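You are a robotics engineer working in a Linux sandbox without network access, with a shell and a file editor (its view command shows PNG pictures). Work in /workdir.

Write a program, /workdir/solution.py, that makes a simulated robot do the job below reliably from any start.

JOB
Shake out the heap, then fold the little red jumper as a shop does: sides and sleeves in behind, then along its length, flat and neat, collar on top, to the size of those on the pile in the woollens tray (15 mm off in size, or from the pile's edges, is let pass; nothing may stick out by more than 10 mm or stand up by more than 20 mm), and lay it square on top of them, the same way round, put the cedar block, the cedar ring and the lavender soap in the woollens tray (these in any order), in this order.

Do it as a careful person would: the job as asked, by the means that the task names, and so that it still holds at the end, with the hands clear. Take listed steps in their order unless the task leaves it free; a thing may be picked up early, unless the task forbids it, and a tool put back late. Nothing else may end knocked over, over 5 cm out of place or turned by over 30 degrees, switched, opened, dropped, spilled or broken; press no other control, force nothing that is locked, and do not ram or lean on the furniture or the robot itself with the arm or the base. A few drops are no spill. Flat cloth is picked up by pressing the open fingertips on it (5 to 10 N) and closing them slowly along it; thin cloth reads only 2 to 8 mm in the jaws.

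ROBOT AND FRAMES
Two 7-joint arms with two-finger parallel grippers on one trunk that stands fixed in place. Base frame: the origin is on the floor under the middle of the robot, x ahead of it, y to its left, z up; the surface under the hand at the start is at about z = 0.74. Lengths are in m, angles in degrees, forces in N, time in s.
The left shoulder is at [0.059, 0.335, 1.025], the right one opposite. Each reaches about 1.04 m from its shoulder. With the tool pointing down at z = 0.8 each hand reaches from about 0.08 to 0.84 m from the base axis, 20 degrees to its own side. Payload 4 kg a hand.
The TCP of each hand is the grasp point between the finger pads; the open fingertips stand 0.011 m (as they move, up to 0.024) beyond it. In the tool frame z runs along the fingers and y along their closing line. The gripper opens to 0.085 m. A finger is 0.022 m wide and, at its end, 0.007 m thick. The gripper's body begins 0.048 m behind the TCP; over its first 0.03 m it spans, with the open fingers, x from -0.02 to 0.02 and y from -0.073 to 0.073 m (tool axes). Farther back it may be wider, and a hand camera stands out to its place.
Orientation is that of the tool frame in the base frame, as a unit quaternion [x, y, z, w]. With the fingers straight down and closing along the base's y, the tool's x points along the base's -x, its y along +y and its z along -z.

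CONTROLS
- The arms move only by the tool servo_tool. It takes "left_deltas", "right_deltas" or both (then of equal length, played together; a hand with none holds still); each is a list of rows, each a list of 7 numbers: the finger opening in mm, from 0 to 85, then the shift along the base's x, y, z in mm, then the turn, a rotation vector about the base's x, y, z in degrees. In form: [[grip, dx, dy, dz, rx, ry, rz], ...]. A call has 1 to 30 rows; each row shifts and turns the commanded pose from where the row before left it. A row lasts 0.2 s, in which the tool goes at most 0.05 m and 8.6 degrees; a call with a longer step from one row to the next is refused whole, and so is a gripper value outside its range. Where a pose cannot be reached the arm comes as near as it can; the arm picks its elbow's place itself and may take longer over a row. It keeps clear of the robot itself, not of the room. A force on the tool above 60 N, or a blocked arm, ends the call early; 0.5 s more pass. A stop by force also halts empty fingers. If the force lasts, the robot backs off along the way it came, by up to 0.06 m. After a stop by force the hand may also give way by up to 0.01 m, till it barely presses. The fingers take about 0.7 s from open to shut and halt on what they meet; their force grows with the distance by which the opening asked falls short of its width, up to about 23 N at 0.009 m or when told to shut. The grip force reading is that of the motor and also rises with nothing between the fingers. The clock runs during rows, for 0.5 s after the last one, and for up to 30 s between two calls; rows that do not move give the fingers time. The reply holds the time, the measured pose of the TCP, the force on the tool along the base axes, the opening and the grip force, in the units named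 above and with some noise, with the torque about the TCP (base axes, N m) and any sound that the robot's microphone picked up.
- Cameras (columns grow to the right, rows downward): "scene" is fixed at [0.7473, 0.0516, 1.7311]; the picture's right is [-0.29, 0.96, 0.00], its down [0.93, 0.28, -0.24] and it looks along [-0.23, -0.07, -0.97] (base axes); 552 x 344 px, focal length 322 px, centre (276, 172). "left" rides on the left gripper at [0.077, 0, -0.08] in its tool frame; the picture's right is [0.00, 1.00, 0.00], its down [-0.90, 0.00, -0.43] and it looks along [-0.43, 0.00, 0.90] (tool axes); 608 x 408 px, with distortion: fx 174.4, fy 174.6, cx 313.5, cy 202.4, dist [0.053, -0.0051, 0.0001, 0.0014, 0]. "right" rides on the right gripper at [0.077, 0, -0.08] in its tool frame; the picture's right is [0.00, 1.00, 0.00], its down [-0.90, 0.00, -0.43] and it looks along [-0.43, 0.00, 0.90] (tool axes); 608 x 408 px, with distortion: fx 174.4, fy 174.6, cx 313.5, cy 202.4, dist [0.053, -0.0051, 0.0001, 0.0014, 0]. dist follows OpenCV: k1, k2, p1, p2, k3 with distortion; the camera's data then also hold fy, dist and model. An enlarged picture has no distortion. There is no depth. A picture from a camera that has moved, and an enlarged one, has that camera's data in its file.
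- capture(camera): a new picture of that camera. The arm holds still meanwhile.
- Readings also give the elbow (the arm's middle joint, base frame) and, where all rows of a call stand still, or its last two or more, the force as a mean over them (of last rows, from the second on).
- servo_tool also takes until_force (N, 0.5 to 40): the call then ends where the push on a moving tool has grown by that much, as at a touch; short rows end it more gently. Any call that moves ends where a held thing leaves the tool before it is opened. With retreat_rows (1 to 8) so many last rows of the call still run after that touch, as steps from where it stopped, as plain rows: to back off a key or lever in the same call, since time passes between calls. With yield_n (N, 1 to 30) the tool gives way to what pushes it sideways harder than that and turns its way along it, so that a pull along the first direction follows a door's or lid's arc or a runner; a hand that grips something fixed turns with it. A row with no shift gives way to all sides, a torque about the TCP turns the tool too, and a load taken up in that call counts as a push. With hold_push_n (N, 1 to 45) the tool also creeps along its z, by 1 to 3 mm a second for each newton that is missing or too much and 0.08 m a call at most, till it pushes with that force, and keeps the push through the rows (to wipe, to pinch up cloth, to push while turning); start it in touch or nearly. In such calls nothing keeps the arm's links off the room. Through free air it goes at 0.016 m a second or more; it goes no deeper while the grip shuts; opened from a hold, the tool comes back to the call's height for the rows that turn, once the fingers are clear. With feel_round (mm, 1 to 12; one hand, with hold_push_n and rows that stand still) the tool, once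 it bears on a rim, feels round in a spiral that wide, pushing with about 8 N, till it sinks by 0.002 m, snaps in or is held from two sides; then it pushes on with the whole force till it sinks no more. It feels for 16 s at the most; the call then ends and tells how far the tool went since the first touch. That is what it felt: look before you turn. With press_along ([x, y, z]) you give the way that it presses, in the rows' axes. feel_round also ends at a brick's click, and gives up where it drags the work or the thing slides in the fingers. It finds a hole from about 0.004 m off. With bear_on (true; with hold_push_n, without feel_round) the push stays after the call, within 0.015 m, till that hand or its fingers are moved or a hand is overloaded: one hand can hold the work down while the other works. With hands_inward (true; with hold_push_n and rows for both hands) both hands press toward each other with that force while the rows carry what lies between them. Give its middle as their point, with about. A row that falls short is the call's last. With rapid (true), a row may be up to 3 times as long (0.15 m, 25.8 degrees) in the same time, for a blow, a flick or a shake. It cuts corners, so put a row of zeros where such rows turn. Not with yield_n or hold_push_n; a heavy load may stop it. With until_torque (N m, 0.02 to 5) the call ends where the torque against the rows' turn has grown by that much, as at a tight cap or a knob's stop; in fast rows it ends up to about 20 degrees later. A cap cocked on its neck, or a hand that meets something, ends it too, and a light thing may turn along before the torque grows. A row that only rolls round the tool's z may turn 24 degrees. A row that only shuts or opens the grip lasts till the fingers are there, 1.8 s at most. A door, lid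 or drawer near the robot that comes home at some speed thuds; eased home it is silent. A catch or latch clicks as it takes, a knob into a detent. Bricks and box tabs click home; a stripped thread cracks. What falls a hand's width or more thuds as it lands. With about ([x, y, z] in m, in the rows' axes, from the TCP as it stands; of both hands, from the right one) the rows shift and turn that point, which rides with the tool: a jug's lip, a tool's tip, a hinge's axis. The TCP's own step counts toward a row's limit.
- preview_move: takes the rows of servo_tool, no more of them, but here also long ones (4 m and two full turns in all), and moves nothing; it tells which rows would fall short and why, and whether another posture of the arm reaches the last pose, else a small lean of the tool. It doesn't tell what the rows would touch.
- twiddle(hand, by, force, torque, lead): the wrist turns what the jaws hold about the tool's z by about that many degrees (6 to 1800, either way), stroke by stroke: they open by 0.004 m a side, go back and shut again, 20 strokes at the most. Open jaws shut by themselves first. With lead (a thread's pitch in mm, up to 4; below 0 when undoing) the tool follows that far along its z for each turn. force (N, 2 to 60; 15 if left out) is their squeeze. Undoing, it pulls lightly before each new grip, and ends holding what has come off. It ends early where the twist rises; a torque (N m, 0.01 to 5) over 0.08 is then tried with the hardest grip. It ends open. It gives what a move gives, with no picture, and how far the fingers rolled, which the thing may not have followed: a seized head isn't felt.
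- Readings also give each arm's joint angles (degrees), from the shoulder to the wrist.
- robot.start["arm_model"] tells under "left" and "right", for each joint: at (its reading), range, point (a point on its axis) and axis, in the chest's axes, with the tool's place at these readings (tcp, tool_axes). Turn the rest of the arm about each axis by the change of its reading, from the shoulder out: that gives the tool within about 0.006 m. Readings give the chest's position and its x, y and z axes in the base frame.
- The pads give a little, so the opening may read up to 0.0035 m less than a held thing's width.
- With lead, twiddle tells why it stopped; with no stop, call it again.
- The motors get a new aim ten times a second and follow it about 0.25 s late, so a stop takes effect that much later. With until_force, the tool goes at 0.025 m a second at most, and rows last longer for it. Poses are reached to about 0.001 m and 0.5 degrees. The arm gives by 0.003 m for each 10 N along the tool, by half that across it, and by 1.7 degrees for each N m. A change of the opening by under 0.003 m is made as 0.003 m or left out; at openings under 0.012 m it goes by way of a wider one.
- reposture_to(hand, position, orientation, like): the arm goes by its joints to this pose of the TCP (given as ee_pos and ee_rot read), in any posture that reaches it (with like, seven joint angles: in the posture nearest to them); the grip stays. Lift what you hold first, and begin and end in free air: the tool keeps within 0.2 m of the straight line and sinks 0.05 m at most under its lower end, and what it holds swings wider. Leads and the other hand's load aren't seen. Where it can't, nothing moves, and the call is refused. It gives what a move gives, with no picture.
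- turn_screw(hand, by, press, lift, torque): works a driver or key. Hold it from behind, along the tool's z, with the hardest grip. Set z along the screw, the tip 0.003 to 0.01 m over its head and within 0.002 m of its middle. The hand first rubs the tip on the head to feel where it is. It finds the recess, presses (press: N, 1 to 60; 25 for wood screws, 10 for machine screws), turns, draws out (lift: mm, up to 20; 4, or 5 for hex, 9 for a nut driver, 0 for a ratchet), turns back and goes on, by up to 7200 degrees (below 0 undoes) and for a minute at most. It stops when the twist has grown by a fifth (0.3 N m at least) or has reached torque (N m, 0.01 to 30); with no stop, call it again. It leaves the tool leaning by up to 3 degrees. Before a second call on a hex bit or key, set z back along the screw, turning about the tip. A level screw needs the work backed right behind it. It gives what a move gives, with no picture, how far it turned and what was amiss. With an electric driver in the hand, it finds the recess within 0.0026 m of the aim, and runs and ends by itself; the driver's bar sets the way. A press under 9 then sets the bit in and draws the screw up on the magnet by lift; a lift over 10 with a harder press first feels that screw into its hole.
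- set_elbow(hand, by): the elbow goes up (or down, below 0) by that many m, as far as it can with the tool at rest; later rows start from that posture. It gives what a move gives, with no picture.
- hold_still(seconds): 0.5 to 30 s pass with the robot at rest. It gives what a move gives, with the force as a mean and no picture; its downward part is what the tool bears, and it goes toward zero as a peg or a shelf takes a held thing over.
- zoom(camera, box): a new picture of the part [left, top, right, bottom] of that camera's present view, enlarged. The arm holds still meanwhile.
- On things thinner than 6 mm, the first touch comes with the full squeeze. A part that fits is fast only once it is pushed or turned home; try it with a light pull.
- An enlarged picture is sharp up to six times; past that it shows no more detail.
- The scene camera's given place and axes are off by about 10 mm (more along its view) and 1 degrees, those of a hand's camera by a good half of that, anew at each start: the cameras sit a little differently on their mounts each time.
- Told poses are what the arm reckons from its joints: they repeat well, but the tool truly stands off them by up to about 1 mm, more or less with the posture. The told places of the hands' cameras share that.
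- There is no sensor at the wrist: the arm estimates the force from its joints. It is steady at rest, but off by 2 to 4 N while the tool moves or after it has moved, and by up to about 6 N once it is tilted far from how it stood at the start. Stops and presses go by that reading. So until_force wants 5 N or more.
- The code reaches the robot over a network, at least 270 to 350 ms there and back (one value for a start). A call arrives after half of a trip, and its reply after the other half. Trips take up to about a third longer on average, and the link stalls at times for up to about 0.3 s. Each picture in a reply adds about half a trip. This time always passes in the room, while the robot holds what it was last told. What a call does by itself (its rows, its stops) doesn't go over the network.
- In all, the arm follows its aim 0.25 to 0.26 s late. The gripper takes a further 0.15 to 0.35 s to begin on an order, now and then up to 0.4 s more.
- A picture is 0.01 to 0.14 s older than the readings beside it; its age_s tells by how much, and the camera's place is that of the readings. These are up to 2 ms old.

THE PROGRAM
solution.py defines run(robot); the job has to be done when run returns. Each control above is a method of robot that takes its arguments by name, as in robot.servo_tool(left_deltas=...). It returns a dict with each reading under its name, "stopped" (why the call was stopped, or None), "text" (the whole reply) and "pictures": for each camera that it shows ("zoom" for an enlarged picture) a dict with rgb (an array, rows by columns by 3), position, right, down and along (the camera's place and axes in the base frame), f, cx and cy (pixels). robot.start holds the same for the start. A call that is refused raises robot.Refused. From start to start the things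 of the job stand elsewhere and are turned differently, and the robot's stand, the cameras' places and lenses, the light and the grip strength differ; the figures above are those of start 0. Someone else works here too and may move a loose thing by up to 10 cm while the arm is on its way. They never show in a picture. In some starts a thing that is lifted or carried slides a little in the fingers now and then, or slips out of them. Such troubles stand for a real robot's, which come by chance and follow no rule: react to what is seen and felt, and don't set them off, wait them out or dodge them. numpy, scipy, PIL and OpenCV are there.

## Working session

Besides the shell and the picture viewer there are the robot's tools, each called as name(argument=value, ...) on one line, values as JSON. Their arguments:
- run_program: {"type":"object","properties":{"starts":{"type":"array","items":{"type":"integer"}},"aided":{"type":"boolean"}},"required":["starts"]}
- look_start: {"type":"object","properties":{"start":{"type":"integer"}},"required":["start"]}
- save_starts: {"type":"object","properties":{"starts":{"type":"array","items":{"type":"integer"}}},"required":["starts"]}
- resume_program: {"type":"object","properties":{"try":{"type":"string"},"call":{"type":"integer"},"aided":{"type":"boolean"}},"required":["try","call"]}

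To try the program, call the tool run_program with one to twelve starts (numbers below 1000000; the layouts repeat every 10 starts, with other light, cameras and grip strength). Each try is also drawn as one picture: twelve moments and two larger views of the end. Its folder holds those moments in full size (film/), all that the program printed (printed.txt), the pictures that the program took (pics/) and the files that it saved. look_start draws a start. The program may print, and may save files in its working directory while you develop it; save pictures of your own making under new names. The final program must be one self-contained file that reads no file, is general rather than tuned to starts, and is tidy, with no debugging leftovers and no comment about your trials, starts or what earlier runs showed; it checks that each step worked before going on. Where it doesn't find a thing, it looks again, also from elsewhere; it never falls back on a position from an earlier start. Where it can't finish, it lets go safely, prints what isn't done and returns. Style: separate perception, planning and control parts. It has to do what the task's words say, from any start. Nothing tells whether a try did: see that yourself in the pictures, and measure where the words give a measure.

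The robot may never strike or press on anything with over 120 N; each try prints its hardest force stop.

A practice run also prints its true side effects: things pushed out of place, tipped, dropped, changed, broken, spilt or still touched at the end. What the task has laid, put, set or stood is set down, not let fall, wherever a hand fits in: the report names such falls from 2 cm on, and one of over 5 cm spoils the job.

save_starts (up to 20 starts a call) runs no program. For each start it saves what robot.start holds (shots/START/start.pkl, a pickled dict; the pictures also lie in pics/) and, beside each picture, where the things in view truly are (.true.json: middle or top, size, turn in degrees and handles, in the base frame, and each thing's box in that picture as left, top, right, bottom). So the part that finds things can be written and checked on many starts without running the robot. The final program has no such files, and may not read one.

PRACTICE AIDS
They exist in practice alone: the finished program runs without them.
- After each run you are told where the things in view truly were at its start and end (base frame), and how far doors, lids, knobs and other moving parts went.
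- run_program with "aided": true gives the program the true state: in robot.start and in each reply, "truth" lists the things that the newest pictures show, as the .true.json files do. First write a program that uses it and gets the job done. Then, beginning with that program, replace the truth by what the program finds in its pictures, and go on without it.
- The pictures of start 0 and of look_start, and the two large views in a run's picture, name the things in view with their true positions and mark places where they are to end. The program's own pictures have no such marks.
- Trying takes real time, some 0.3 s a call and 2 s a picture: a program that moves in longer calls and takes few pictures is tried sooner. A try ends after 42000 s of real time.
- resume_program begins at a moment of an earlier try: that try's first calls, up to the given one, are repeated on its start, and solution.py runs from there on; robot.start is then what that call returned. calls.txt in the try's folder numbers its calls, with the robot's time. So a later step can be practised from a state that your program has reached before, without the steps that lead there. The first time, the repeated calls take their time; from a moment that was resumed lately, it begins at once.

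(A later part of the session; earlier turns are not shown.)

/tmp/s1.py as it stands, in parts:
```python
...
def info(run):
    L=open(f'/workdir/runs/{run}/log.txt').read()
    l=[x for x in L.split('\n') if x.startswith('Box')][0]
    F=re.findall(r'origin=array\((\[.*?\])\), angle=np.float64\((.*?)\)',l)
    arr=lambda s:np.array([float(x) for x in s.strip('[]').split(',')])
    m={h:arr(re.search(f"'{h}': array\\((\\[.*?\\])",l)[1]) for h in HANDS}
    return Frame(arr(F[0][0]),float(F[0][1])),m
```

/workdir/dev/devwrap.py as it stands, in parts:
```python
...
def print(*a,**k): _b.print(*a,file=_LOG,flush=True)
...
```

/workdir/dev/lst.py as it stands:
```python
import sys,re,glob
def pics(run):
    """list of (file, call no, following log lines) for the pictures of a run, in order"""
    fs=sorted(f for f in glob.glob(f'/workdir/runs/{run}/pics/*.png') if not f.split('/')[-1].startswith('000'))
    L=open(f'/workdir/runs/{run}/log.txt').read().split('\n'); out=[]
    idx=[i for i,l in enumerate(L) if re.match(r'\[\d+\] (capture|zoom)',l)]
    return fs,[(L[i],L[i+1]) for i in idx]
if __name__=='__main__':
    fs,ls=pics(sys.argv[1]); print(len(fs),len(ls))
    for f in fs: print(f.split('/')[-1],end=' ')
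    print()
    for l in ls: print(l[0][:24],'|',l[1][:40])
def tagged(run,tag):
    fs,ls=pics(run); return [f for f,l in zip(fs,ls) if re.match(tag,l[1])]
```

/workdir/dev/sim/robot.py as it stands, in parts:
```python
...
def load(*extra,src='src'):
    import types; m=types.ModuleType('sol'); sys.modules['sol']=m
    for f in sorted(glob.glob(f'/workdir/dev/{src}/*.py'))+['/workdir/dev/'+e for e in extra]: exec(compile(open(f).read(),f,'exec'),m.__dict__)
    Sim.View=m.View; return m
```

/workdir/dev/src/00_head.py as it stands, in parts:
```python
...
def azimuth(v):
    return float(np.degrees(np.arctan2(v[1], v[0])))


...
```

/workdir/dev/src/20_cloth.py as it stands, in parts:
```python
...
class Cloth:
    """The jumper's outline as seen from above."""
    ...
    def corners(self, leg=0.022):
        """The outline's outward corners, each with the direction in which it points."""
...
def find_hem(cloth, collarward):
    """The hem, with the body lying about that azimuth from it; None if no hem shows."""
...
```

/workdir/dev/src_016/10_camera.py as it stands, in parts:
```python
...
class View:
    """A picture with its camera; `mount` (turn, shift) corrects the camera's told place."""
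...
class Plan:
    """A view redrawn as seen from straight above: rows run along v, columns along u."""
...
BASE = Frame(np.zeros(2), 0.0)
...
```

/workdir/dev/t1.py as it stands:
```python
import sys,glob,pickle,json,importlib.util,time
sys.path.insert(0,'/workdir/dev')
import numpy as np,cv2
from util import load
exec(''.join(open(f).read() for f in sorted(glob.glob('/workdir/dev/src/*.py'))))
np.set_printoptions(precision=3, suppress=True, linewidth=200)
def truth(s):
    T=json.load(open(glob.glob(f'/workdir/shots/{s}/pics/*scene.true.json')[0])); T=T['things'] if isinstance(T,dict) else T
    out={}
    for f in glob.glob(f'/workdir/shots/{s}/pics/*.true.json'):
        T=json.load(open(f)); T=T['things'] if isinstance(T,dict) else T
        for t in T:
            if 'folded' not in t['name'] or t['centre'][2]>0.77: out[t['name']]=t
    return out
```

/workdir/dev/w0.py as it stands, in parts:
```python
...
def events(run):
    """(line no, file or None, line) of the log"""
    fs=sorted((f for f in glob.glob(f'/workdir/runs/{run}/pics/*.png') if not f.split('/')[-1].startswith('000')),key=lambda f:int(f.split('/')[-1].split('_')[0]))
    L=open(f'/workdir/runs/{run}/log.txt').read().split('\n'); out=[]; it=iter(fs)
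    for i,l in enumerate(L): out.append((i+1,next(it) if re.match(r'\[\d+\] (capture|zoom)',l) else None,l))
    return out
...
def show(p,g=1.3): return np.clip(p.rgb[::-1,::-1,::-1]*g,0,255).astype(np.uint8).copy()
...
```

View /tmp/a.png

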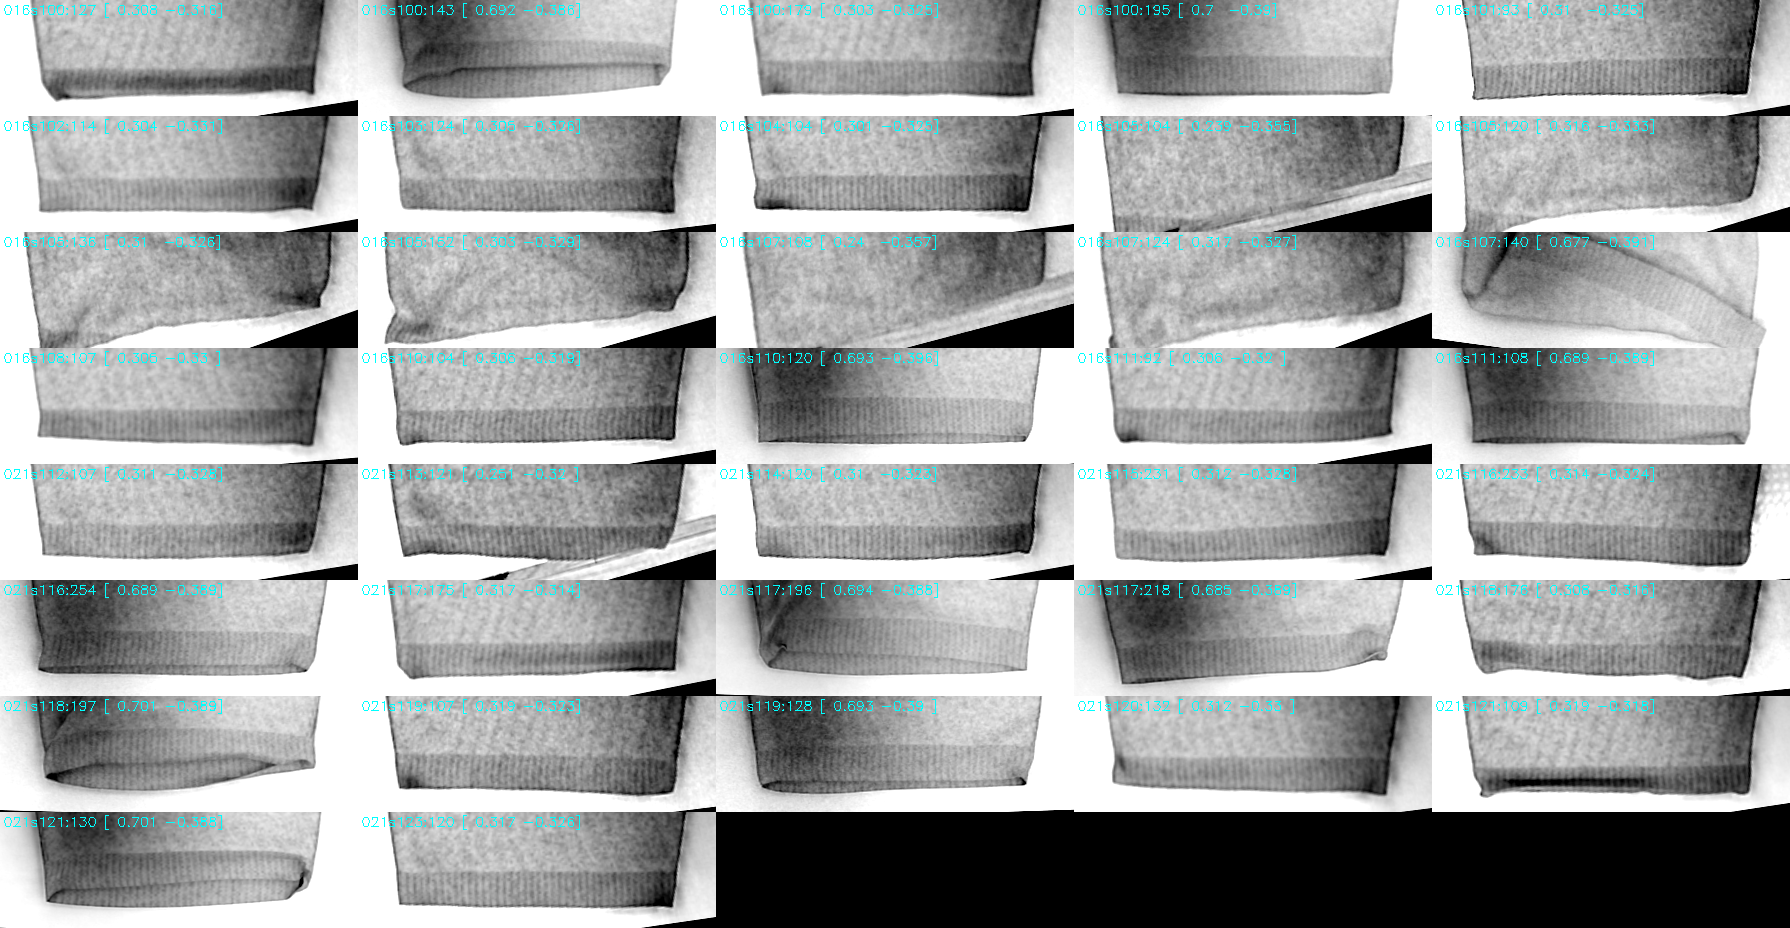

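```bash
cd /workdir/runs; for r in 01[3-6]_start*; do grep -nE 'servo n([5-9]|1[0-9])r? ([3-9][0-9][0-9])s' $r/log.txt | sed -E 's/ F\[[^]]*\]//g; s/ q\[[^]]*\]//g' | sed "s/^/$r /" | cut -c1-140; done | awk '{t=$5+0; if (t>=330) print}' | sort -k5 -n | tail -70
```

```text
016_start100 50:[46] servo n9r 330s t=104.6 R[0.46,-0.723,1.315] w10.4
016_start101 37:[34] servo n8r 330s t=88.0 R[0.46,-0.722,1.215] w10.4
016_start105 78:[71] servo n10r 330s t=169.0 L[0.392,-0.159,1.175] w7.2 R[0.39,-0.85,1.174] w4.3
015_start1 401:[351] servo n13 331s t=764.2 L[0.569,-0.074,1.036] w9.7 R[0.594,-0.18,1.035] w14.3
015_start2 37:[34] servo n9r 333s t=86.4 R[0.46,-0.723,1.314] w10.4
015_start4 397:[334] servo n13 333s t=816.6 L[0.531,0.123,0.963] w9.7 R[0.527,-0.007,0.962] w12.7
016_start109 66:[59] servo n10r 333s t=146.2 L[0.392,-0.158,1.174] w7.2 R[0.39,-0.861,1.174] w4.4
015_start2 148:[128] servo n12 334s t=326.6 L[0.477,0.076,0.916] w15.6 R[0.469,-0.043,0.916] w10.0
015_start2 147:[127] servo n12 335s t=323.3 L[0.597,-0.015,1.039] w15.6 R[0.582,-0.132,1.038] w10.0
015_start8 159:[139] servo n12 336s t=333.5 L[0.504,0.072,0.938] w12.8 R[0.508,-0.06,0.938] w10.7
015_start2 146:[126] servo n12 338s t=319.8 L[0.513,-0.265,0.772] w16.4 R[0.474,-0.375,0.772] w10.4
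015_start8 49:[45] servo n9r 338s t=101.9 R[0.46,-0.724,1.315] w11.3
015_start9 156:[139] servo n13 339s t=335.7 L[0.536,0.131,0.962] w9.9 R[0.551,-0.003,0.962] w10.7
015_start0 168:[150] servo n13 340s t=349.9 L[0.54,-0.075,1.03] w10.2 R[0.59,-0.181,1.029] w11.2
016_start102 160:[139] servo n12 340s t=336.9 L[0.51,-0.263,0.77] w13.9 R[0.466,-0.387,0.77] w18.9
015_start3 265:[226] servo n13 342s t=562.7 L[0.558,-0.077,1.032] w9.9 R[0.603,-0.192,1.032] w12.9
016_start110 48:[45] servo n9r 342s t=104.0 R[0.46,-0.723,1.315] w10.5
015_start10 200:[178] servo n13 343s t=429.0 L[0.383,0.101,0.977] w84.8 R[0.388,-0.023,0.977] w85.3
015_start10 303:[266] servo n10r 343s t=617.8 L[0.393,-0.16,1.175] w7.3 R[0.391,-0.8,1.176] w6.0
015_start8 417:[358] servo n13 345s t=795.2 L[0.552,-0.072,1.031] w9.3 R[0.598,-0.188,1.032] w10.7
016_start100 83:[74] servo n10 345s t=176.2 L[0.592,-0.158,0.859] w4.8 R[0.589,-0.868,0.858] w7.0
015_start2 329:[284] servo n12 346s t=676.2 L[0.474,0.084,0.916] w12.8 R[0.465,-0.054,0.916] w9.6
016_start111 157:[139] servo n10 346s t=353.9 L[0.633,0.053,1.052] w9.6 R[0.623,-0.084,1.052] w13.2
016_start104 49:[46] servo n9r 347s t=106.5 R[0.46,-0.724,1.314] w9.9
016_start109 37:[34] servo n9r 348s t=84.7 R[0.46,-0.723,1.315] w10.0
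015_start10 199:[177] servo n13 349s t=424.4 L[0.534,0.106,0.961] w9.2 R[0.538,-0.018,0.962] w12.7
015_start10 50:[46] servo n9r 349s t=101.5 R[0.46,-0.722,1.314] w10.5
016_start106 82:[74] servo n10 349s t=179.7 L[0.592,-0.156,0.859] w5.5 R[0.588,-0.883,0.857] w6.0
016_start106 96:[86] servo n9r 350s t=211.5 R[0.453,-0.928,1.515] w3.6
015_start0 49:[45] servo n9r 352s t=100.9 R[0.46,-0.722,1.314] w11.5
016_start105 48:[45] servo n9r 352s t=103.5 R[0.46,-0.724,1.315] w11.5
016_start110 97:[89] servo n11r 352s t=218.6 L[0.335,-0.207,0.778] w1.8 R[0.301,-0.447,0.778] w1.8
016_start111 66:[59] servo n10r 353s t=157.9 L[0.392,-0.158,1.174] w5.0 R[0.392,-0.805,1.175] w7.9
016_start107 102:[91] servo n11 354s t=220.3 L[0.282,-0.202,0.893] w85.1 R[0.25,-0.437,0.892] w85.1
016_start108 50:[46] servo n9r 355s t=100.6 R[0.46,-0.723,1.315] w11.0
015_start4 79:[72] servo n10r 356s t=167.9 L[0.282,-0.159,1.149] w4.1 R[0.282,-0.869,1.151] w4.3
016_start105 80:[73] servo n10 356s t=176.8 L[0.619,-0.156,0.828] w7.2 R[0.616,-0.852,0.827] w4.3
016_start105 49:[46] servo n9r 357s t=107.2 R[0.46,-0.724,1.315] w11.5
015_start6 48:[45] servo n9r 358s t=98.3 R[0.46,-0.723,1.314] w13.1
016_start102 69:[61] servo n10r 358s t=155.8 L[0.282,-0.159,1.126] w6.8 R[0.282,-0.823,1.124] w6.5
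016_start111 37:[34] servo n9r 358s t=90.1 R[0.459,-0.723,1.314] w11.6
016_start106 49:[46] servo n9r 361s t=106.9 R[0.46,-0.724,1.314] w11.5
016_start110 49:[46] servo n9r 368s t=107.8 R[0.46,-0.722,1.315] w10.5
015_start2 328:[283] servo n12 370s t=672.2 L[0.596,-0.01,1.039] w12.8 R[0.577,-0.146,1.038] w9.6
015_start10 198:[176] servo n13 372s t=420.2 L[0.54,-0.086,1.029] w9.2 R[0.587,-0.189,1.028] w13.2
016_start103 172:[152] servo n13 374s t=349.3 L[0.608,0.002,1.04] w8.6 R[0.601,-0.133,1.04] w9.4
016_start107 51:[46] servo n9r 374s t=105.4 R[0.46,-0.723,1.315] w9.1
016_start108 154:[135] servo n12 374s t=307.1 L[0.517,-0.258,0.77] w14.1 R[0.467,-0.387,0.77] w8.7
015_start3 80:[72] servo n10r 375s t=172.3 L[0.392,-0.161,1.174] w6.9 R[0.39,-0.85,1.173] w4.8
015_start10 49:[45] servo n9r 380s t=97.9 R[0.46,-0.722,1.314] w10.5
015_start3 264:[225] servo n12 380s t=558.5 L[0.424,-0.349,0.772] w10.5 R[0.542,-0.418,0.771] w13.5
016_start111 65:[58] servo n12 380s t=153.2 L[0.473,-0.184,0.766] w5.6 R[0.498,-0.814,0.764] w8.3
015_start10 79:[71] servo n10r 381s t=161.1 L[0.391,-0.159,1.175] w6.5 R[0.391,-0.845,1.175] w4.0
016_start106 48:[45] servo n9r 386s t=103.3 R[0.46,-0.723,1.315] w11.5
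015_start5 368:[318] servo n12 392s t=695.2 L[0.502,0.036,0.938] w9.9 R[0.496,-0.087,0.938] w14.7
016_start101 140:[123] servo n12 398s t=305.8 L[0.512,-0.256,0.77] w14.8 R[0.461,-0.385,0.769] w10.0
016_start104 151:[134] servo n12 402s t=318.7 L[0.514,-0.258,0.77] w14.9 R[0.461,-0.387,0.769] w8.3
015_start8 158:[138] servo n12 405s t=329.6 L[0.584,-0.036,1.034] w12.8 R[0.572,-0.167,1.033] w10.7
016_start111 68:[61] servo n10 410s t=165.1 L[0.619,-0.156,0.829] w5.0 R[0.618,-0.809,0.828] w7.9
015_start9 155:[138] servo n13 411s t=331.5 L[0.542,-0.06,1.029] w10.4 R[0.597,-0.171,1.029] w11.3
015_start5 367:[317] servo n13 418s t=691.2 L[0.563,-0.084,1.035] w9.9 R[0.591,-0.189,1.035] w14.7
016_start102 161:[140] servo n13 431s t=340.5 L[0.603,-0.002,1.04] w12.4 R[0.588,-0.133,1.04] w10.5
016_start103 173:[153] servo n13 445s t=352.9 L[0.456,0.071,0.892] w8.6 R[0.46,-0.066,0.893] w9.4
013_start0 142:[127] servo n10 483s t=342.6 L[0.427,-0.346,0.77] w9.9 R[0.533,-0.411,0.772] w10.9
```

```bash
cd /workdir/runs; f(){ sed -E 's/ F\[[^]]*\]//g; s/ q\[[^]]*\]//g' | cut -c1-130; }; sed -n 126,139p 016_start108/log.txt | f; echo; sed -n 114,131p 021_start112/log.txt | f; echo; sed -n 85,106p 021_start112/log.txt | f;  echo; sed -n 92,106p 016_start108/log.txt | f
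```

```text
body Frame(origin=array([ 0.305, -0.33 ]), angle=np.float64(-5.003507421235047)) [-0.005  0.358] -3.6 True True True
[111] servo n6r 11s t=252.7 L[0.333,-0.256,0.86] w44.1 R[0.632,-0.272,0.86] w44.5
[112] capture left T [[0.698,-0.129,0.746],[0.723,-0.553,0.753],[0.58,-0.495,0.741],[0.611,-0.208,0.741]] [0.664, -0.366, 0.742] 0
[113] capture right T [[0.698,-0.129,0.746],[0.723,-0.553,0.753],[0.58,-0.495,0.741],[0.611,-0.208,0.741]] [0.664, -0.366, 0.742] 
[114] servo n11 157s t=258.4 L[0.335,-0.257,0.766] w3.4 R[0.634,-0.273,0.766] w7.2
[115] servo n12r 205s t=262.6 L[0.279,-0.254,1.296] w3.0 R[0.565,-0.383,1.296] w4.2
[116] servo n11 162s t=265.6 L[0.312,-0.215,1.069] w3.0 R[0.598,-0.339,1.096] w4.2
[117] servo n11 157s t=268.8 L[0.336,-0.216,0.804] w3.0 R[0.63,-0.323,0.808] w4.2
[118] servo n11 112s t=273.2 L[0.344,-0.196,0.914] w85.1 R[0.64,-0.3,0.912] w85.1
[119] servo n5r 6s t=275.9 L[0.4,0.301,1.051] w85.1
[120] repos n0 6s t=278.6 L[0.4,0.3,1.049] w85.1
[121] repos n0 10s t=282.5 R[0.42,-0.33,1.12] w85.1
[122] capture right T [[0.494,-0.262,0.76],[0.451,-0.323,0.749],[0.584,-0.387,0.741],[0.621,-0.327,0.741]] [0.641, -0.377, 0.742] 
[123] zoom right

[103] servo n6r 8s t=231.9 L[0.345,-0.256,0.86] w44.8 R[0.643,-0.295,0.859] w44.5
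[104] capture left T [[0.748,-0.297,0.745],[0.7,-0.561,0.747],[0.595,-0.533,0.766],[0.649,-0.234,0.76]] [0.667, -0.395, 0.742] 0.8
[105] capture right T [[0.748,-0.297,0.745],[0.7,-0.561,0.747],[0.595,-0.533,0.766],[0.649,-0.234,0.76]] [0.667, -0.395, 0.742] 0.
[106] servo n5 17s t=235.0 L[0.345,-0.258,0.764] w44.8 R[0.644,-0.295,0.764] w44.8
[107] servo n5 70s t=237.5 L[0.346,-0.258,0.766] w3.5 R[0.645,-0.296,0.767] w3.5
[108] servo n6r 68s t=239.8 L[0.322,-0.323,1.089] w3.5 R[0.633,-0.386,1.085] w3.5
[109] servo n6r 54s t=241.8 L[0.28,-0.254,1.298] w3.5 R[0.566,-0.384,1.299] w3.5
[110] servo n6 54s t=243.9 L[0.291,-0.234,1.211] w3.5 R[0.578,-0.36,1.23] w3.5
[111] servo n6 63s t=245.9 L[0.308,-0.238,1.041] w3.5 R[0.593,-0.365,1.07] w3.5
[112] servo n6 68s t=248.1 L[0.303,-0.297,0.884] w3.5 R[0.59,-0.422,0.912] w3.5
[113] servo n5 57s t=250.0 L[0.346,-0.197,0.786] w3.5 R[0.641,-0.302,0.784] w3.5
[114] servo n5 49s t=252.9 L[0.344,-0.197,0.796] w70.4 R[0.641,-0.301,0.795] w70.4
[115] servo n5 5s t=255.5 L[0.345,-0.197,0.914] w85.1 R[0.641,-0.301,0.913] w85.1
[116] servo n5r 6s t=258.9 L[0.401,0.299,1.051] w85.1
[117] repos n0 8s t=262.1 L[0.4,0.3,1.05] w85.1
[118] repos n0 6s t=265.3 R[0.42,-0.33,1.12] w85.1
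[119] capture right T [[0.474,-0.273,0.754],[0.458,-0.281,0.745],[0.59,-0.376,0.741],[0.62,-0.33,0.741]] [0.639, -0.374, 0.742] 0.
[120] zoom right

[77] repos n0 4s t=185.9 R[0.524,-0.528,1.119] w85.1
[78] capture right T [[0.671,-0.152,0.744],[0.653,-0.888,0.743],[0.52,-0.685,0.745],[0.514,-0.363,0.746]] [0.47, -0.525, 0.746] 0.
[79] zoom right
[80] servo n4r 4s t=188.7 L[0.413,-0.059,0.956] w59.2 R[0.476,-0.58,0.991] w58.9
[81] servo n4r 4s t=190.9 L[0.426,-0.416,0.862] w32.0 R[0.428,-0.631,0.862] w32.0
[82] capture left T [[0.671,-0.152,0.744],[0.653,-0.888,0.743],[0.52,-0.685,0.745],[0.514,-0.363,0.746]] [0.47, -0.525, 0.746] 0.6
[83] capture right T [[0.671,-0.152,0.744],[0.653,-0.888,0.743],[0.52,-0.685,0.745],[0.514,-0.363,0.746]] [0.47, -0.525, 0.746] 0.
[84] servo n5 18s t=193.9 L[0.427,-0.417,0.767] w32.0 R[0.429,-0.632,0.766] w32.3
[85] servo n5 55s t=196.2 L[0.428,-0.416,0.768] w1.6 R[0.43,-0.632,0.768] w2.9
[86] servo n6r 53s t=198.2 L[0.468,-0.318,1.134] w1.6 R[0.453,-0.561,1.137] w2.9
[87] servo n6r 56s t=200.6 L[0.455,-0.265,1.295] w1.6 R[0.424,-0.505,1.297] w2.9
[88] servo n6 62s t=203.3 L[0.72,-0.261,1.237] w1.6 R[0.691,-0.503,1.245] w2.9
[89] servo n6r 74s t=206.1 L[0.69,-0.252,1.091] w1.6 R[0.663,-0.492,1.097] w2.9
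[90] servo n6r 91s t=208.9 L[0.465,-0.225,0.884] w1.6 R[0.433,-0.461,0.886] w2.9
[91] servo n5r 68s t=211.2 L[0.35,-0.212,0.768] w14.4 R[0.318,-0.445,0.768] w14.7
[92] servo n5 38s t=213.0 L[0.325,-0.208,0.767] w55.7 R[0.292,-0.44,0.767] w56.0
[93] servo n5 26s t=215.6 L[0.307,-0.208,0.891] w85.1 R[0.275,-0.436,0.892] w84.8
[94] servo n5r 4s t=217.8 L[0.399,0.3,1.05] w85.1
[95] repos n0 5s t=220.0 L[0.4,0.301,1.049] w85.1
[96] repos n0 8s t=224.2 R[0.421,-0.35,1.12] w84.8
[97] capture right T [[0.748,-0.297,0.745],[0.7,-0.561,0.747],[0.595,-0.533,0.766],[0.649,-0.234,0.76]] [0.667, -0.395, 0.742] 0.8
[98] zoom right

[82] capture right T [[0.678,-0.16,0.742],[0.681,-0.881,0.745],[0.514,-0.678,0.741],[0.513,-0.363,0.741]] [0.475, -0.521, 0.742] 0
[83] zoom right
[84] servo n8r 11s t=196.1 L[0.383,-0.397,0.862] w31.5 R[0.38,-0.632,0.861] w31.5
[85] capture left T [[0.678,-0.16,0.742],[0.681,-0.881,0.745],[0.514,-0.678,0.741],[0.513,-0.363,0.741]] [0.475, -0.521, 0.742] 0.
[86] capture right T [[0.678,-0.16,0.742],[0.681,-0.881,0.745],[0.514,-0.678,0.741],[0.513,-0.363,0.741]] [0.475, -0.521, 0.742] 0
[87] servo n11 222s t=201.0 L[0.384,-0.399,0.768] w2.7 R[0.381,-0.632,0.767] w2.3
[88] servo n11r 216s t=204.0 L[0.459,-0.264,1.196] w2.7 R[0.427,-0.508,1.196] w1.9
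[89] servo n11r 224s t=207.8 L[0.757,-0.258,1.162] w2.7 R[0.728,-0.504,1.166] w1.9
[90] servo n11r 274s t=211.6 L[0.335,-0.207,0.778] w2.7 R[0.302,-0.447,0.778] w1.9
[91] servo n11 180s t=216.4 L[0.281,-0.202,0.892] w85.1 R[0.25,-0.436,0.893] w85.1
[92] servo n5r 7s t=219.0 L[0.401,0.299,1.05] w85.1
[93] repos n0 9s t=222.2 L[0.4,0.3,1.05] w85.1
[94] repos n0 13s t=226.5 R[0.421,-0.35,1.12] w85.1
[95] capture right T [[0.729,-0.285,0.745],[0.723,-0.553,0.753],[0.58,-0.495,0.741],[0.607,-0.209,0.741]] [0.664, -0.366, 0.742] 0
[96] zoom right
```

```bash
cd /workdir/runs; for r in 013_start* 014_start* 015_start* 016_start*; do awk -v r=$r '/^(J|VAR|S |SF)/{j=$0} /^strip/{ if (n++%2==0 || NR-p>15) print r":"NR, j, $0; p=NR}' $r/log.txt | sed -E 's/Frame\(origin=array\([^)]*\), //; s/np.float64//g; s/angle=\(?([-0-9]+)\.[0-9]+\)?/\1/' | sed -E "s/'sides': \[\[[^]]*\], \[[^]]*\]\], //" | cut -c1-250; done | grep -E 'strip (5|6)[0-9]'; ls ../dev; cat ../dev/e7.py | tail -30
```

```text
013_start0:140 J {} K {} (0.003, 32) strip 57) ([140, 145, 148, 153, 170, 161], array([0.007, 0.348]), (0.73), array([-0.095,  0.082, -0.006,  0.363]))
013_start1:116 J {'shoulder': (0.089, 0.32), 'hem': (0.064, 0.02), 'side_turn': (0.192, 0.13), 'sleeve_turn': 0.37} K {'opening': 58} (0.003, 32) strip 57) ([142, 146, 154, 155, 155, 164], array([0.002, 0.344]), (0.51), array([-0.085,  0.081, -0.006,
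013_start10:129 J {'shoulder': (0.089, 0.32), 'hem': (0.064, 0.02), 'side_turn': (0.192, 0.13), 'sleeve_turn': 0.37} K {'inset': 0.028} (0.009, 42) strip 56) ([144, 148, 155, 163, 160, 165], array([-0.   ,  0.349]), (1.16), array([-0.084,  0.082, -0.
013_start11:117 J {'shoulder': (0.082, 0.322), 'hem': (0.07, 0.02), 'side_turn': (0.176, 0.14), 'sleeve_turn': 0.35} K {'opening': 80, 'lean': 16} (0.009, 42) strip 58) ([154, 151, 154, 172, 158, 154], array([0.007, 0.346]), (1.11), array([-0.097,  0
013_start6:152 J {} K {'inset': 0.028} (0.009, 42) strip 56) ([133, 139, 148, 163, 165, 165], array([0.004, 0.341]), (0.92), array([-0.087,  0.084, -0.005,  0.353]))
013_start9:116 J {} K {'opening': 58} (0.003, 32) strip 56) ([136, 143, 147, 157, 159, 168], array([0.004, 0.351]), (0.93), array([-0.088,  0.083, -0.003,  0.363]))
014_start0:257  strip 57) {'chest': [87, 87], 'neck': [0, 354], 'ext': [-88, 87, 0, 366], 'ang': (-0.0)} []
014_start1:109  strip 61) {'chest': [86, 87], 'neck': [0, 354], 'ext': [-87, 88, 0, 366], 'ang': (-0.1)} []
014_start1:237  strip 61) {'chest': [86, 86], 'neck': [0, 353], 'ext': [-88, 88, -1, 365], 'ang': (0.1)} []
014_start10:248  strip 60) {'chest': [86, 86], 'neck': [0, 353], 'ext': [-87, 87, -1, 365], 'ang': (-0.3)} []
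014_start11:109  strip 60) {'chest': [86, 86], 'neck': [0, 354], 'ext': [-87, 87, 0, 366], 'ang': (-0.1)} []
014_start11:194  strip 57) {'chest': [86, 86], 'neck': [0, 354], 'ext': [-88, 88, 0, 365], 'ang': (-0.0)} []
014_start11:202  strip 57) {'chest': [87, 86], 'neck': [1, 354], 'ext': [-87, 87, 0, 366], 'ang': (0.1)} []
014_start2:225  strip 57) {'chest': [87, 87], 'neck': [1, 354], 'ext': [-88, 87, 0, 366], 'ang': (0.1)} []
014_start2:239  strip 57) {'chest': [86, 87], 'neck': [0, 354], 'ext': [-87, 87, 0, 366], 'ang': (0.1)} []
014_start3:126  strip 59) {'chest': [86, 86], 'neck': [0, 353], 'ext': [-87, 87, -1, 365], 'ang': (-0.2)} []
014_start3:205  strip 61) {'chest': [87, 86], 'neck': [0, 353], 'ext': [-87, 88, -1, 365], 'ang': (-0.6)} []
014_start3:213  strip 61) {'chest': [87, 87], 'neck': [0, 354], 'ext': [-87, 87, 0, 367], 'ang': (-0.1)} []
014_start4:238  strip 62) {'chest': [87, 86], 'neck': [1, 353], 'ext': [-88, 88, -1, 365], 'ang': (0.1)} []
014_start5:121  strip 62) {'chest': [87, 87], 'neck': [0, 353], 'ext': [-88, 88, -1, 365], 'ang': (-0.2)} []
014_start5:255  strip 59) {'chest': [86, 86], 'neck': [0, 352], 'ext': [-87, 87, -1, 364], 'ang': (-0.2)} []
014_start6:252  strip 61) {'chest': [86, 86], 'neck': [0, 352], 'ext': [-87, 88, -1, 364], 'ang': (-0.0)} []
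014_start7:140  strip 60) {'chest': [86, 86], 'neck': [0, 353], 'ext': [-87, 87, -1, 365], 'ang': (0.0)} []
014_start7:231  strip 63) {'chest': [86, 86], 'neck': [-1, 353], 'ext': [-87, 88, -1, 365], 'ang': (-0.5)} []
014_start7:239  strip 62) {'chest': [87, 87], 'neck': [0, 353], 'ext': [-87, 88, 0, 364], 'ang': (-0.2)} []
014_start8:256  strip 59) {'chest': [87, 86], 'neck': [0, 352], 'ext': [-87, 88, -1, 364], 'ang': (0.1)} []
014_start9:108  strip 62) {'chest': [87, 86], 'neck': [0, 353], 'ext': [-87, 88, -1, 365], 'ang': (-0.1)} []
014_start9:237  strip 61) {'chest': [87, 87], 'neck': [0, 353], 'ext': [-88, 87, 0, 365], 'ang': (-0.2)} []
015_start0:153  strip 59) {'chest': [85, 85], 'neck': [-8, 350], 'ext': [-92, 87, -1, 361], 'ang': (-2.9)} []
015_start1:139  strip 58) {'chest': [90, 90], 'neck': [4, 347], 'ext': [-96, 92, -10, 358], 'ang': (0.9)} []
015_start1:386  strip 57) {'chest': [86, 85], 'neck': [7, 350], 'ext': [-93, 87, -9, 365], 'ang': (5.9)} []
015_start10:183  strip 56) {'chest': [90, 88], 'neck': [3, 342], 'ext': [-102, 103, -2, 356], 'ang': (2.7)} ['something sticks out of the strip']
015_start10:377  strip 59) {'chest': [86, 85], 'neck': [5, 341], 'ext': [-93, 87, -7, 354], 'ang': (5.1)} ['the strip is rucked up']
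015_start11:160  strip 57) {'chest': [87, 87], 'neck': [10, 344], 'ext': [-93, 89, -7, 360], 'ang': (7.9)} ['the strip is rucked up']
015_start3:250  strip 58) {'chest': [88, 89], 'neck': [11, 347], 'ext': [-92, 90, -7, 359], 'ang': (5.0)} []
015_start4:381  strip 57) {'chest': [83, 82], 'neck': [2, 349], 'ext': [-90, 84, -6, 361], 'ang': (2.6)} []
015_start5:352  strip 57) {'chest': [85, 85], 'neck': [6, 344], 'ext': [-90, 88, -5, 358], 'ang': (3.7)} []
015_start6:273  strip 57) {'chest': [96, 95], 'neck': [11, 347], 'ext': [-98, 99, -7, 362], 'ang': (7.0)} ["the strip's width is off"]
015_start8:402  strip 58) {'chest': [87, 90], 'neck': [7, 347], 'ext': [-92, 95, -6, 357], 'ang': (1.8)} []
015_start9:140  strip 57) {'chest': [88, 88], 'neck': [9, 345], 'ext': [-93, 92, -6, 358], 'ang': (4.4)} []
016_start100:229 J {'sleeve_shift': 0.01} strip 59) {'chest': [88, 88], 'neck': [6, 344], 'ext': [-94, 93, -5, 358], 'ang': (4.7)} []
016_start110:153 J {'sleeve_shift': 0.01} strip 59) {'chest': [90, 91], 'neck': [2, 349], 'ext': [-97, 92, -5, 360], 'ang': (1.5)} []
016_start111:141 J {'sleeve_shift': 0.02} strip 58) {'chest': [88, 91], 'neck': [3, 348], 'ext': [-96, 90, -8, 360], 'ang': (2.9)} []
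build.sh
devwrap.py
dry.py
dry0.py
e1.py
e2.py
e3.py
e4.py
e5.py
e6.py
e7.py
e8.py
e9.py
kin.py
lg.py
lib0.py
lib1.py
load.txt
lst.py
m.png
m0.png
m1.png
m2.png
mock.py
mont.py
mounts5.pkl
mr.py
p1.py
r1.py
s1.py
seq.py
sim
src
src_015
src_016
src_e5
src_e6
src_e7
sub.py
t1.py
t10.py
t2.py
t3.py
t4.py
t5.py
t6.py
t7.py
t8.py
t9.py
tops.py
util.py
var.py
w0.py
w1.py
w2.py
w3.py
w4.py
w5.py
w6.py
w7.py
w8.py
w9.py
        J=[dict(),dict(shoulder=(.089,.32),hem=(.064,.02),side_turn=(.192,.13),sleeve_turn=.37),dict(shoulder=(.082,.322),hem=(.07,.02),side_turn=(.176,.14),sleeve_turn=.35)][k%3]
        K=[dict(),dict(opening=58),dict(inset=.028),dict(opening=80,lean=16)][k%4]
        hem_pinches.__defaults__=((0.003,32),(0.009,42))[(k//2)%2]
        print('J',J,'K',K,hem_pinches.__defaults__)
        goal, other = HEM_NEAR, HEM_FAR
        for n in range(3):
            body, hem = s.lay_by_hem(hem, goal)
            print('body', body.hem, body.neck, body.collar.angle, body.collar_misfit, body.seam, body.lies_flat())
            if body.front_up and body.lies_flat(): break
            if not body.front_up: goal, other = other, goal
        try: body=s.bare_shoulder(body)
        except Setback as e: print('SETBACK',e); body=Body.measure(s.see_cloth(body.hem.world([0, 0.2])), body.hem, BELOW_ARMS)
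        a.film=s.scene
        st=s.fold_sides(body,SideFold(**J)); print('strip',st.hem,strip_info(st))
        s.before_pile()
        s.fold_onto_pile(st,LengthFold(**K)); a.film=None
        cloth=s.inspect()
        if k%2: s.square(cloth)
        else: s.pat()
        s.inspect()
    def before_pile(s): pass
def run(robot):
    job=Exp(robot); job.robot=robot; a=job.arms; k=variant(robot); print('variant',k)
    job.scene=View(robot.start['pictures']['scene'])
    job.get_ready(); job.measure_pile(); print(job.pile,job.tray,a.mount)
    job.make_room()
    try: job.trial(k,job.find_the_hem())
    except Setback as e:
        print('SETBACK',_tb.format_exc()); a.film=None; a.move(*let_go(dict(a.aim),60))
    print('left over',job.put_things())
```

```bash
cd /workdir/dev; ls -la sim | head -40; for r in ../runs/015_start*; do echo "$r $(grep -E '^(variant|ROUND)' $r/log.txt | tr '\n' ' ' | cut -c1-300)"; done; grep -n "sleeve_shift\|side_turn\|sleeve_turn" src_015/35_paths.py
```

```text
total 120
drwxr-xr-x 2 agent agent  4096 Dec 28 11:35 .
drwxr-xr-x 9 agent agent  4096 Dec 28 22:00 ..
-rw-r--r-- 1 agent agent   852 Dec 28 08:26 c1.py
-rw-r--r-- 1 agent agent   617 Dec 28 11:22 c2.py
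-rw-r--r-- 1 agent agent 17803 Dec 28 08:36 cloth.py
-rw-r--r-- 1 agent agent   488 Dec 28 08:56 f1.py
-rw-r--r-- 1 agent agent   932 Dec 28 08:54 f2.py
-rw-r--r-- 1 agent agent  1169 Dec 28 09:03 f3.py
-rw-r--r-- 1 agent agent  1980 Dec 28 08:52 flow.py
-rw-r--r-- 1 agent agent  1027 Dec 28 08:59 g1.py
-rw-r--r-- 1 agent agent   998 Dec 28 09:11 h1.py
-rw-r--r-- 1 agent agent   782 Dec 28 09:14 h2.py
-rw-r--r-- 1 agent agent   785 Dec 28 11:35 h3.py
-rw-r--r-- 1 agent agent  7156 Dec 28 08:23 jit.py
-rw-r--r-- 1 agent agent  4441 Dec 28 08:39 lab.py
-rw-r--r-- 1 agent agent  1798 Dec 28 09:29 r1.py
-rw-r--r-- 1 agent agent  1407 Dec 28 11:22 r2.py
-rw-r--r-- 1 agent agent  4696 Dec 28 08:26 robot.py
-rw-r--r-- 1 agent agent  1772 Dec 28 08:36 x1.py
-rw-r--r-- 1 agent agent  1342 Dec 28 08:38 x2.py
-rw-r--r-- 1 agent agent   805 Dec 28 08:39 x3.py
-rw-r--r-- 1 agent agent  1537 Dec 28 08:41 x4.py
-rw-r--r-- 1 agent agent  1875 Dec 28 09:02 y1.py
../runs/015_start0 variant 0 ROUND 0 J {} K {} P 0 ROUND 1 J {'shoulder': (0.094, 0.318), 'hem': (0.08, 0.02), 'side_turn': (0.204, 0.164), 'sleeve_turn': 0.39} K {'top': 0.154, 'ridge': -0.051} P 1 
../runs/015_start1 variant 1 ROUND 0 J {'shoulder': (0.094, 0.318), 'hem': (0.08, 0.02), 'side_turn': (0.204, 0.164), 'sleeve_turn': 0.39} K {'top': 0.154, 'ridge': -0.051} P 0 ROUND 1 J {'hem': (0.072, 0.02), 'side_turn': (0.199, 0.148), 'sleeve_shift': 0.045} K {'inset': 0.03} P 1 
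../runs/015_start10 variant 10 ROUND 0 J {'shoulder': (0.094, 0.318), 'hem': (0.08, 0.02), 'side_turn': (0.204, 0.164), 'sleeve_turn': 0.39} K {'inset': 0.03} P 1 ROUND 1 J {'hem': (0.072, 0.02), 'side_turn': (0.199, 0.148), 'sleeve_shift': 0.045} K {'opening': 72, 'top': 0.155, 'ridge': -0.055} P 2 
../runs/015_start11 variant 11 ROUND 0 J {'hem': (0.072, 0.02), 'side_turn': (0.199, 0.148), 'sleeve_shift': 0.045} K {'opening': 72, 'top': 0.155, 'ridge': -0.055} P 1 ROUND 1 J {} K {} P 2 
../runs/015_start2 variant 2 ROUND 0 J {'hem': (0.072, 0.02), 'side_turn': (0.199, 0.148), 'sleeve_shift': 0.045} K {'inset': 0.03} P 1 ROUND 1 J {} K {'opening': 72, 'top': 0.155, 'ridge': -0.055} P 2 
../runs/015_start3 variant 3 ROUND 0 J {} K {'opening': 72, 'top': 0.155, 'ridge': -0.055} P 1 ROUND 1 J {'shoulder': (0.094, 0.318), 'hem': (0.08, 0.02), 'side_turn': (0.204, 0.164), 'sleeve_turn': 0.39} K {} P 2 
../runs/015_start4 variant 4 ROUND 0 J {'shoulder': (0.094, 0.318), 'hem': (0.08, 0.02), 'side_turn': (0.204, 0.164), 'sleeve_turn': 0.39} K {} P 2 ROUND 1 J {'hem': (0.072, 0.02), 'side_turn': (0.199, 0.148), 'sleeve_shift': 0.045} K {'top': 0.154, 'ridge': -0.051} P 3 
../runs/015_start5 variant 5 ROUND 0 J {'hem': (0.072, 0.02), 'side_turn': (0.199, 0.148), 'sleeve_shift': 0.045} K {'top': 0.154, 'ridge': -0.051} P 2 ROUND 1 J {} K {'inset': 0.03} P 3 
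../runs/015_start6 variant 6 ROUND 0 J {} K {'inset': 0.03} P 3 ROUND 1 J {'shoulder': (0.094, 0.318), 'hem': (0.08, 0.02), 'side_turn': (0.204, 0.164), 'sleeve_turn': 0.39} K {'opening': 72, 'top': 0.155, 'ridge': -0.055} P 0 
../runs/015_start7 variant 7 ROUND 0 J {'shoulder': (0.094, 0.318), 'hem': (0.08, 0.02), 'side_turn': (0.204, 0.164), 'sleeve_turn': 0.39} K {'opening': 72, 'top': 0.155, 'ridge': -0.055} P 3 ROUND 1 J {'hem': (0.072, 0.02), 'side_turn': (0.199, 0.148), 'sleeve_shift': 0.045} K {} P 0 
../runs/015_start8 variant 8 ROUND 0 J {'hem': (0.072, 0.02), 'side_turn': (0.199, 0.148), 'sleeve_shift': 0.045} K {} P 0 ROUND 1 J {} K {'top': 0.154, 'ridge': -0.051} P 1 
../runs/015_start9 variant 9 ROUND 0 J {} K {'top': 0.154, 'ridge': -0.051} P 0 ROUND 1 J {'shoulder': (0.094, 0.318), 'hem': (0.08, 0.02), 'side_turn': (0.204, 0.164), 'sleeve_turn': 0.39} K {'inset': 0.03} P 1 
107:    sleeve_turn: float = 0.385          # the hands' heights as the sleeve's fold and the other side's fold touch down
108:    side_turn: tuple = (0.199, 0.156)
109:    sleeve_shift: float = 0.03          # how far toward the hem the sleeve is laid
139:        drop = self.side_turn[0] - self.side_turn[1]
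140:        out = self.sleeve_turn - self.side_turn[0] - half
141:        start = out - (0.49 - self.sleeve_turn)
144:                *[Step(at(between(part), (start, start), [0.53] * 2, part * self.sleeve_shift), 0.07)
148:        lay = [at(goal, (start, start), (0.49, 0.49 - drop / 2), self.sleeve_shift),
149:               at(goal, (out, out), (self.sleeve_turn, self.sleeve_turn - drop / 2), self.sleeve_shift),
150:               at(goal, (-half, -hem_half), self.side_turn), laid]
```

```bash
cd /tmp; export OMP_NUM_THREADS=1; head -30 s1.py 2>/dev/null || head -30 /workdir/dev/s1.py; cat > h1.py <<'E'
from w0 import *
run='021_start115'; G,m=info(run); E=events(run); f=E[150][1]
c=Cloth(View(load(f),m['right']),.004)
for xy,out in c.corners(): print(xy,round(azimuth(out)))
print(find_hem(c,0))
p=Plan(c.view,BASE,(-.75,-.3),(.3,.7),.004,.0005); cv2.imwrite('/tmp/a.png',show(p))
E
python3 h1.py
```

```text
exec(open('/workdir/dev/t1.py').read())
from lst import *; from tops import sheet
import re
def info(run):
    L=open(f'/workdir/runs/{run}/log.txt').read()
    l=[x for x in L.split('\n') if x.startswith('Box')][0]
    F=re.findall(r'origin=array\((\[.*?\])\), angle=np.float64\((.*?)\)',l)
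    arr=lambda s:np.array([float(x) for x in s.strip('[]').split(',')])
    m={h:arr(re.search(f"'{h}': array\\((\\[.*?\\])",l)[1]) for h in HANDS}
    return Frame(arr(F[0][0]),float(F[0][1])),m
[ 0.408 -0.673] -127
[ 0.654 -0.917] -83
[ 0.666 -0.157] 51
None
```

View /tmp/a.png

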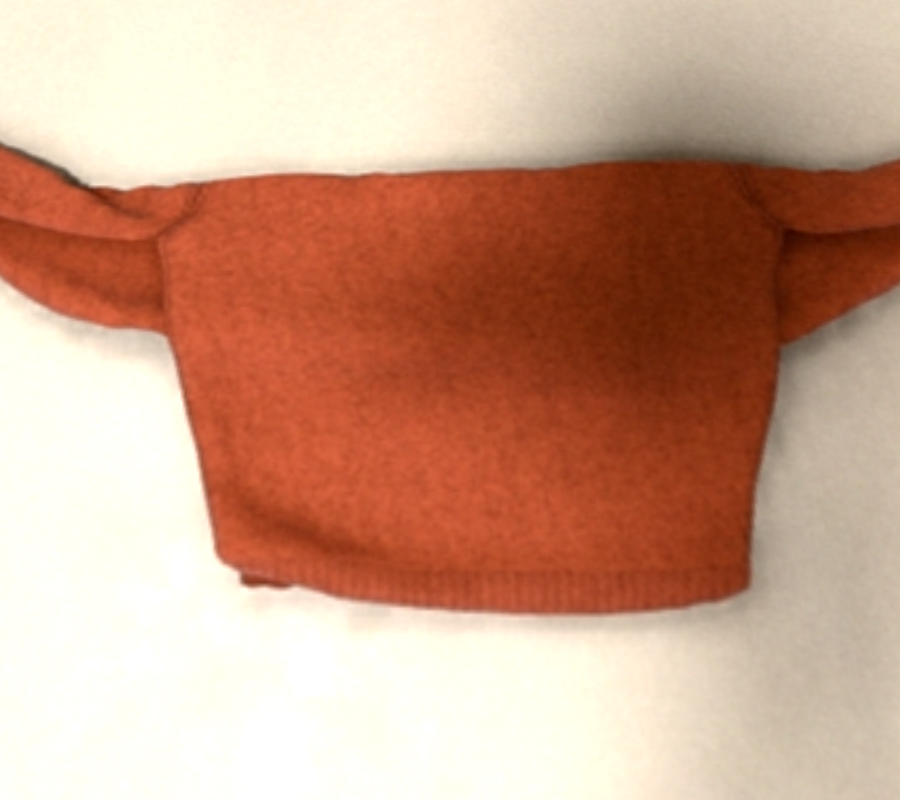

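```bash
cd /workdir/runs/021_start115; ls; head -c 1500 calls.txt; echo; ls pics | head -20; cat pics/$(ls pics | grep json | sed -n 20p); cat printed.txt | head; ls film | head -20; du -sh /workdir/runs; df -h /workdir | tail -1
```

```text
calls.txt
film
film.png
log.txt
pics
printed.txt
solution.py
1 9.0 s reposture_to
2 17.7 s reposture_to
3 20.1 s servo_tool
4 20.4 s capture
5 23.0 s servo_tool
6 23.4 s capture
7 26.5 s servo_tool
8 26.8 s capture
9 29.1 s servo_tool
10 29.4 s capture
11 32.4 s servo_tool
12 34.9 s servo_tool
13 35.2 s capture
14 37.8 s servo_tool
15 38.1 s capture
16 40.6 s servo_tool
17 40.9 s capture
18 43.0 s servo_tool
19 43.3 s capture
20 47.0 s servo_tool
21 52.4 s reposture_to
22 55.1 s servo_tool
23 55.4 s capture
24 58.8 s servo_tool
25 61.0 s reposture_to
26 63.7 s servo_tool
27 64.0 s capture
28 66.7 s servo_tool
29 67.0 s capture
30 69.3 s servo_tool
31 71.3 s servo_tool
32 72.9 s servo_tool
33 74.3 s servo_tool
34 76.0 s servo_tool
35 78.0 s servo_tool
36 80.2 s servo_tool
37 81.6 s servo_tool
38 83.9 s servo_tool
39 84.2 s capture
40 88.6 s reposture_to
41 89.0 s capture
42 91.7 s servo_tool
43 93.2 s servo_tool
44 95.0 s servo_tool
45 97.2 s servo_tool
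46 99.8 s servo_tool
47 102.3 s servo_tool
48 104.4 s servo_tool
49 107.3 s servo_tool
50 110.0 s servo_tool
51 116.7 s reposture_to
52 117.1 s capture
53 117.7 s zoom
54 118.3 s capture
55 118.9 s zoom
56 121.4 s servo_tool
57 121.7 s capture
58 123.8 s servo_tool
59 126.9 s servo_tool
60 129.1 s servo_tool
61 131.2 s servo_tool
62 134.2 s servo_tool
63 136.1 s servo_tool
64 138.6 s servo_tool
65 142.0 s servo_tool
66 143.9 s servo_tool
67 150.8 s reposture_to
68 151.1 s capture
69 151.6 s zoom
70 152.2 s capture
71 152.8 s zoom
72 157.3 s servo_tool
73 157.7 s capture
74 158.2 s captur
000_left.json
000_left.png
000_right.json
000_right.png
000_scene.json
000_scene.png
006_left.json
006_left.png
009_left.json
009_left.png
011_left.json
011_left.png
014_left.json
014_left.png
018_right.json
018_right.png
020_right.json
020_right.png
023_right.json
023_right.png
{"position": [0.4863, -0.4993, 1.2087], "right": [-0.0051, -1.0, 0.0038], "down": [-0.9472, 0.006, 0.3207], "along": [-0.3208, -0.002, -0.9472], "f": 578.4, "cx": 550.0, "cy": 370.5, "age_s": 0.032}00_0s.png
01_29s.png
02_64s.png
03_89s.png
04_117s.png
05_170s.png
06_221s.png
07_314s.png
08_397s.png
09_493s.png
10_679s.png
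11_735s.png
2.9G	/workdir/runs
/dev/vda        252G  4.5G   77G   6% /
```

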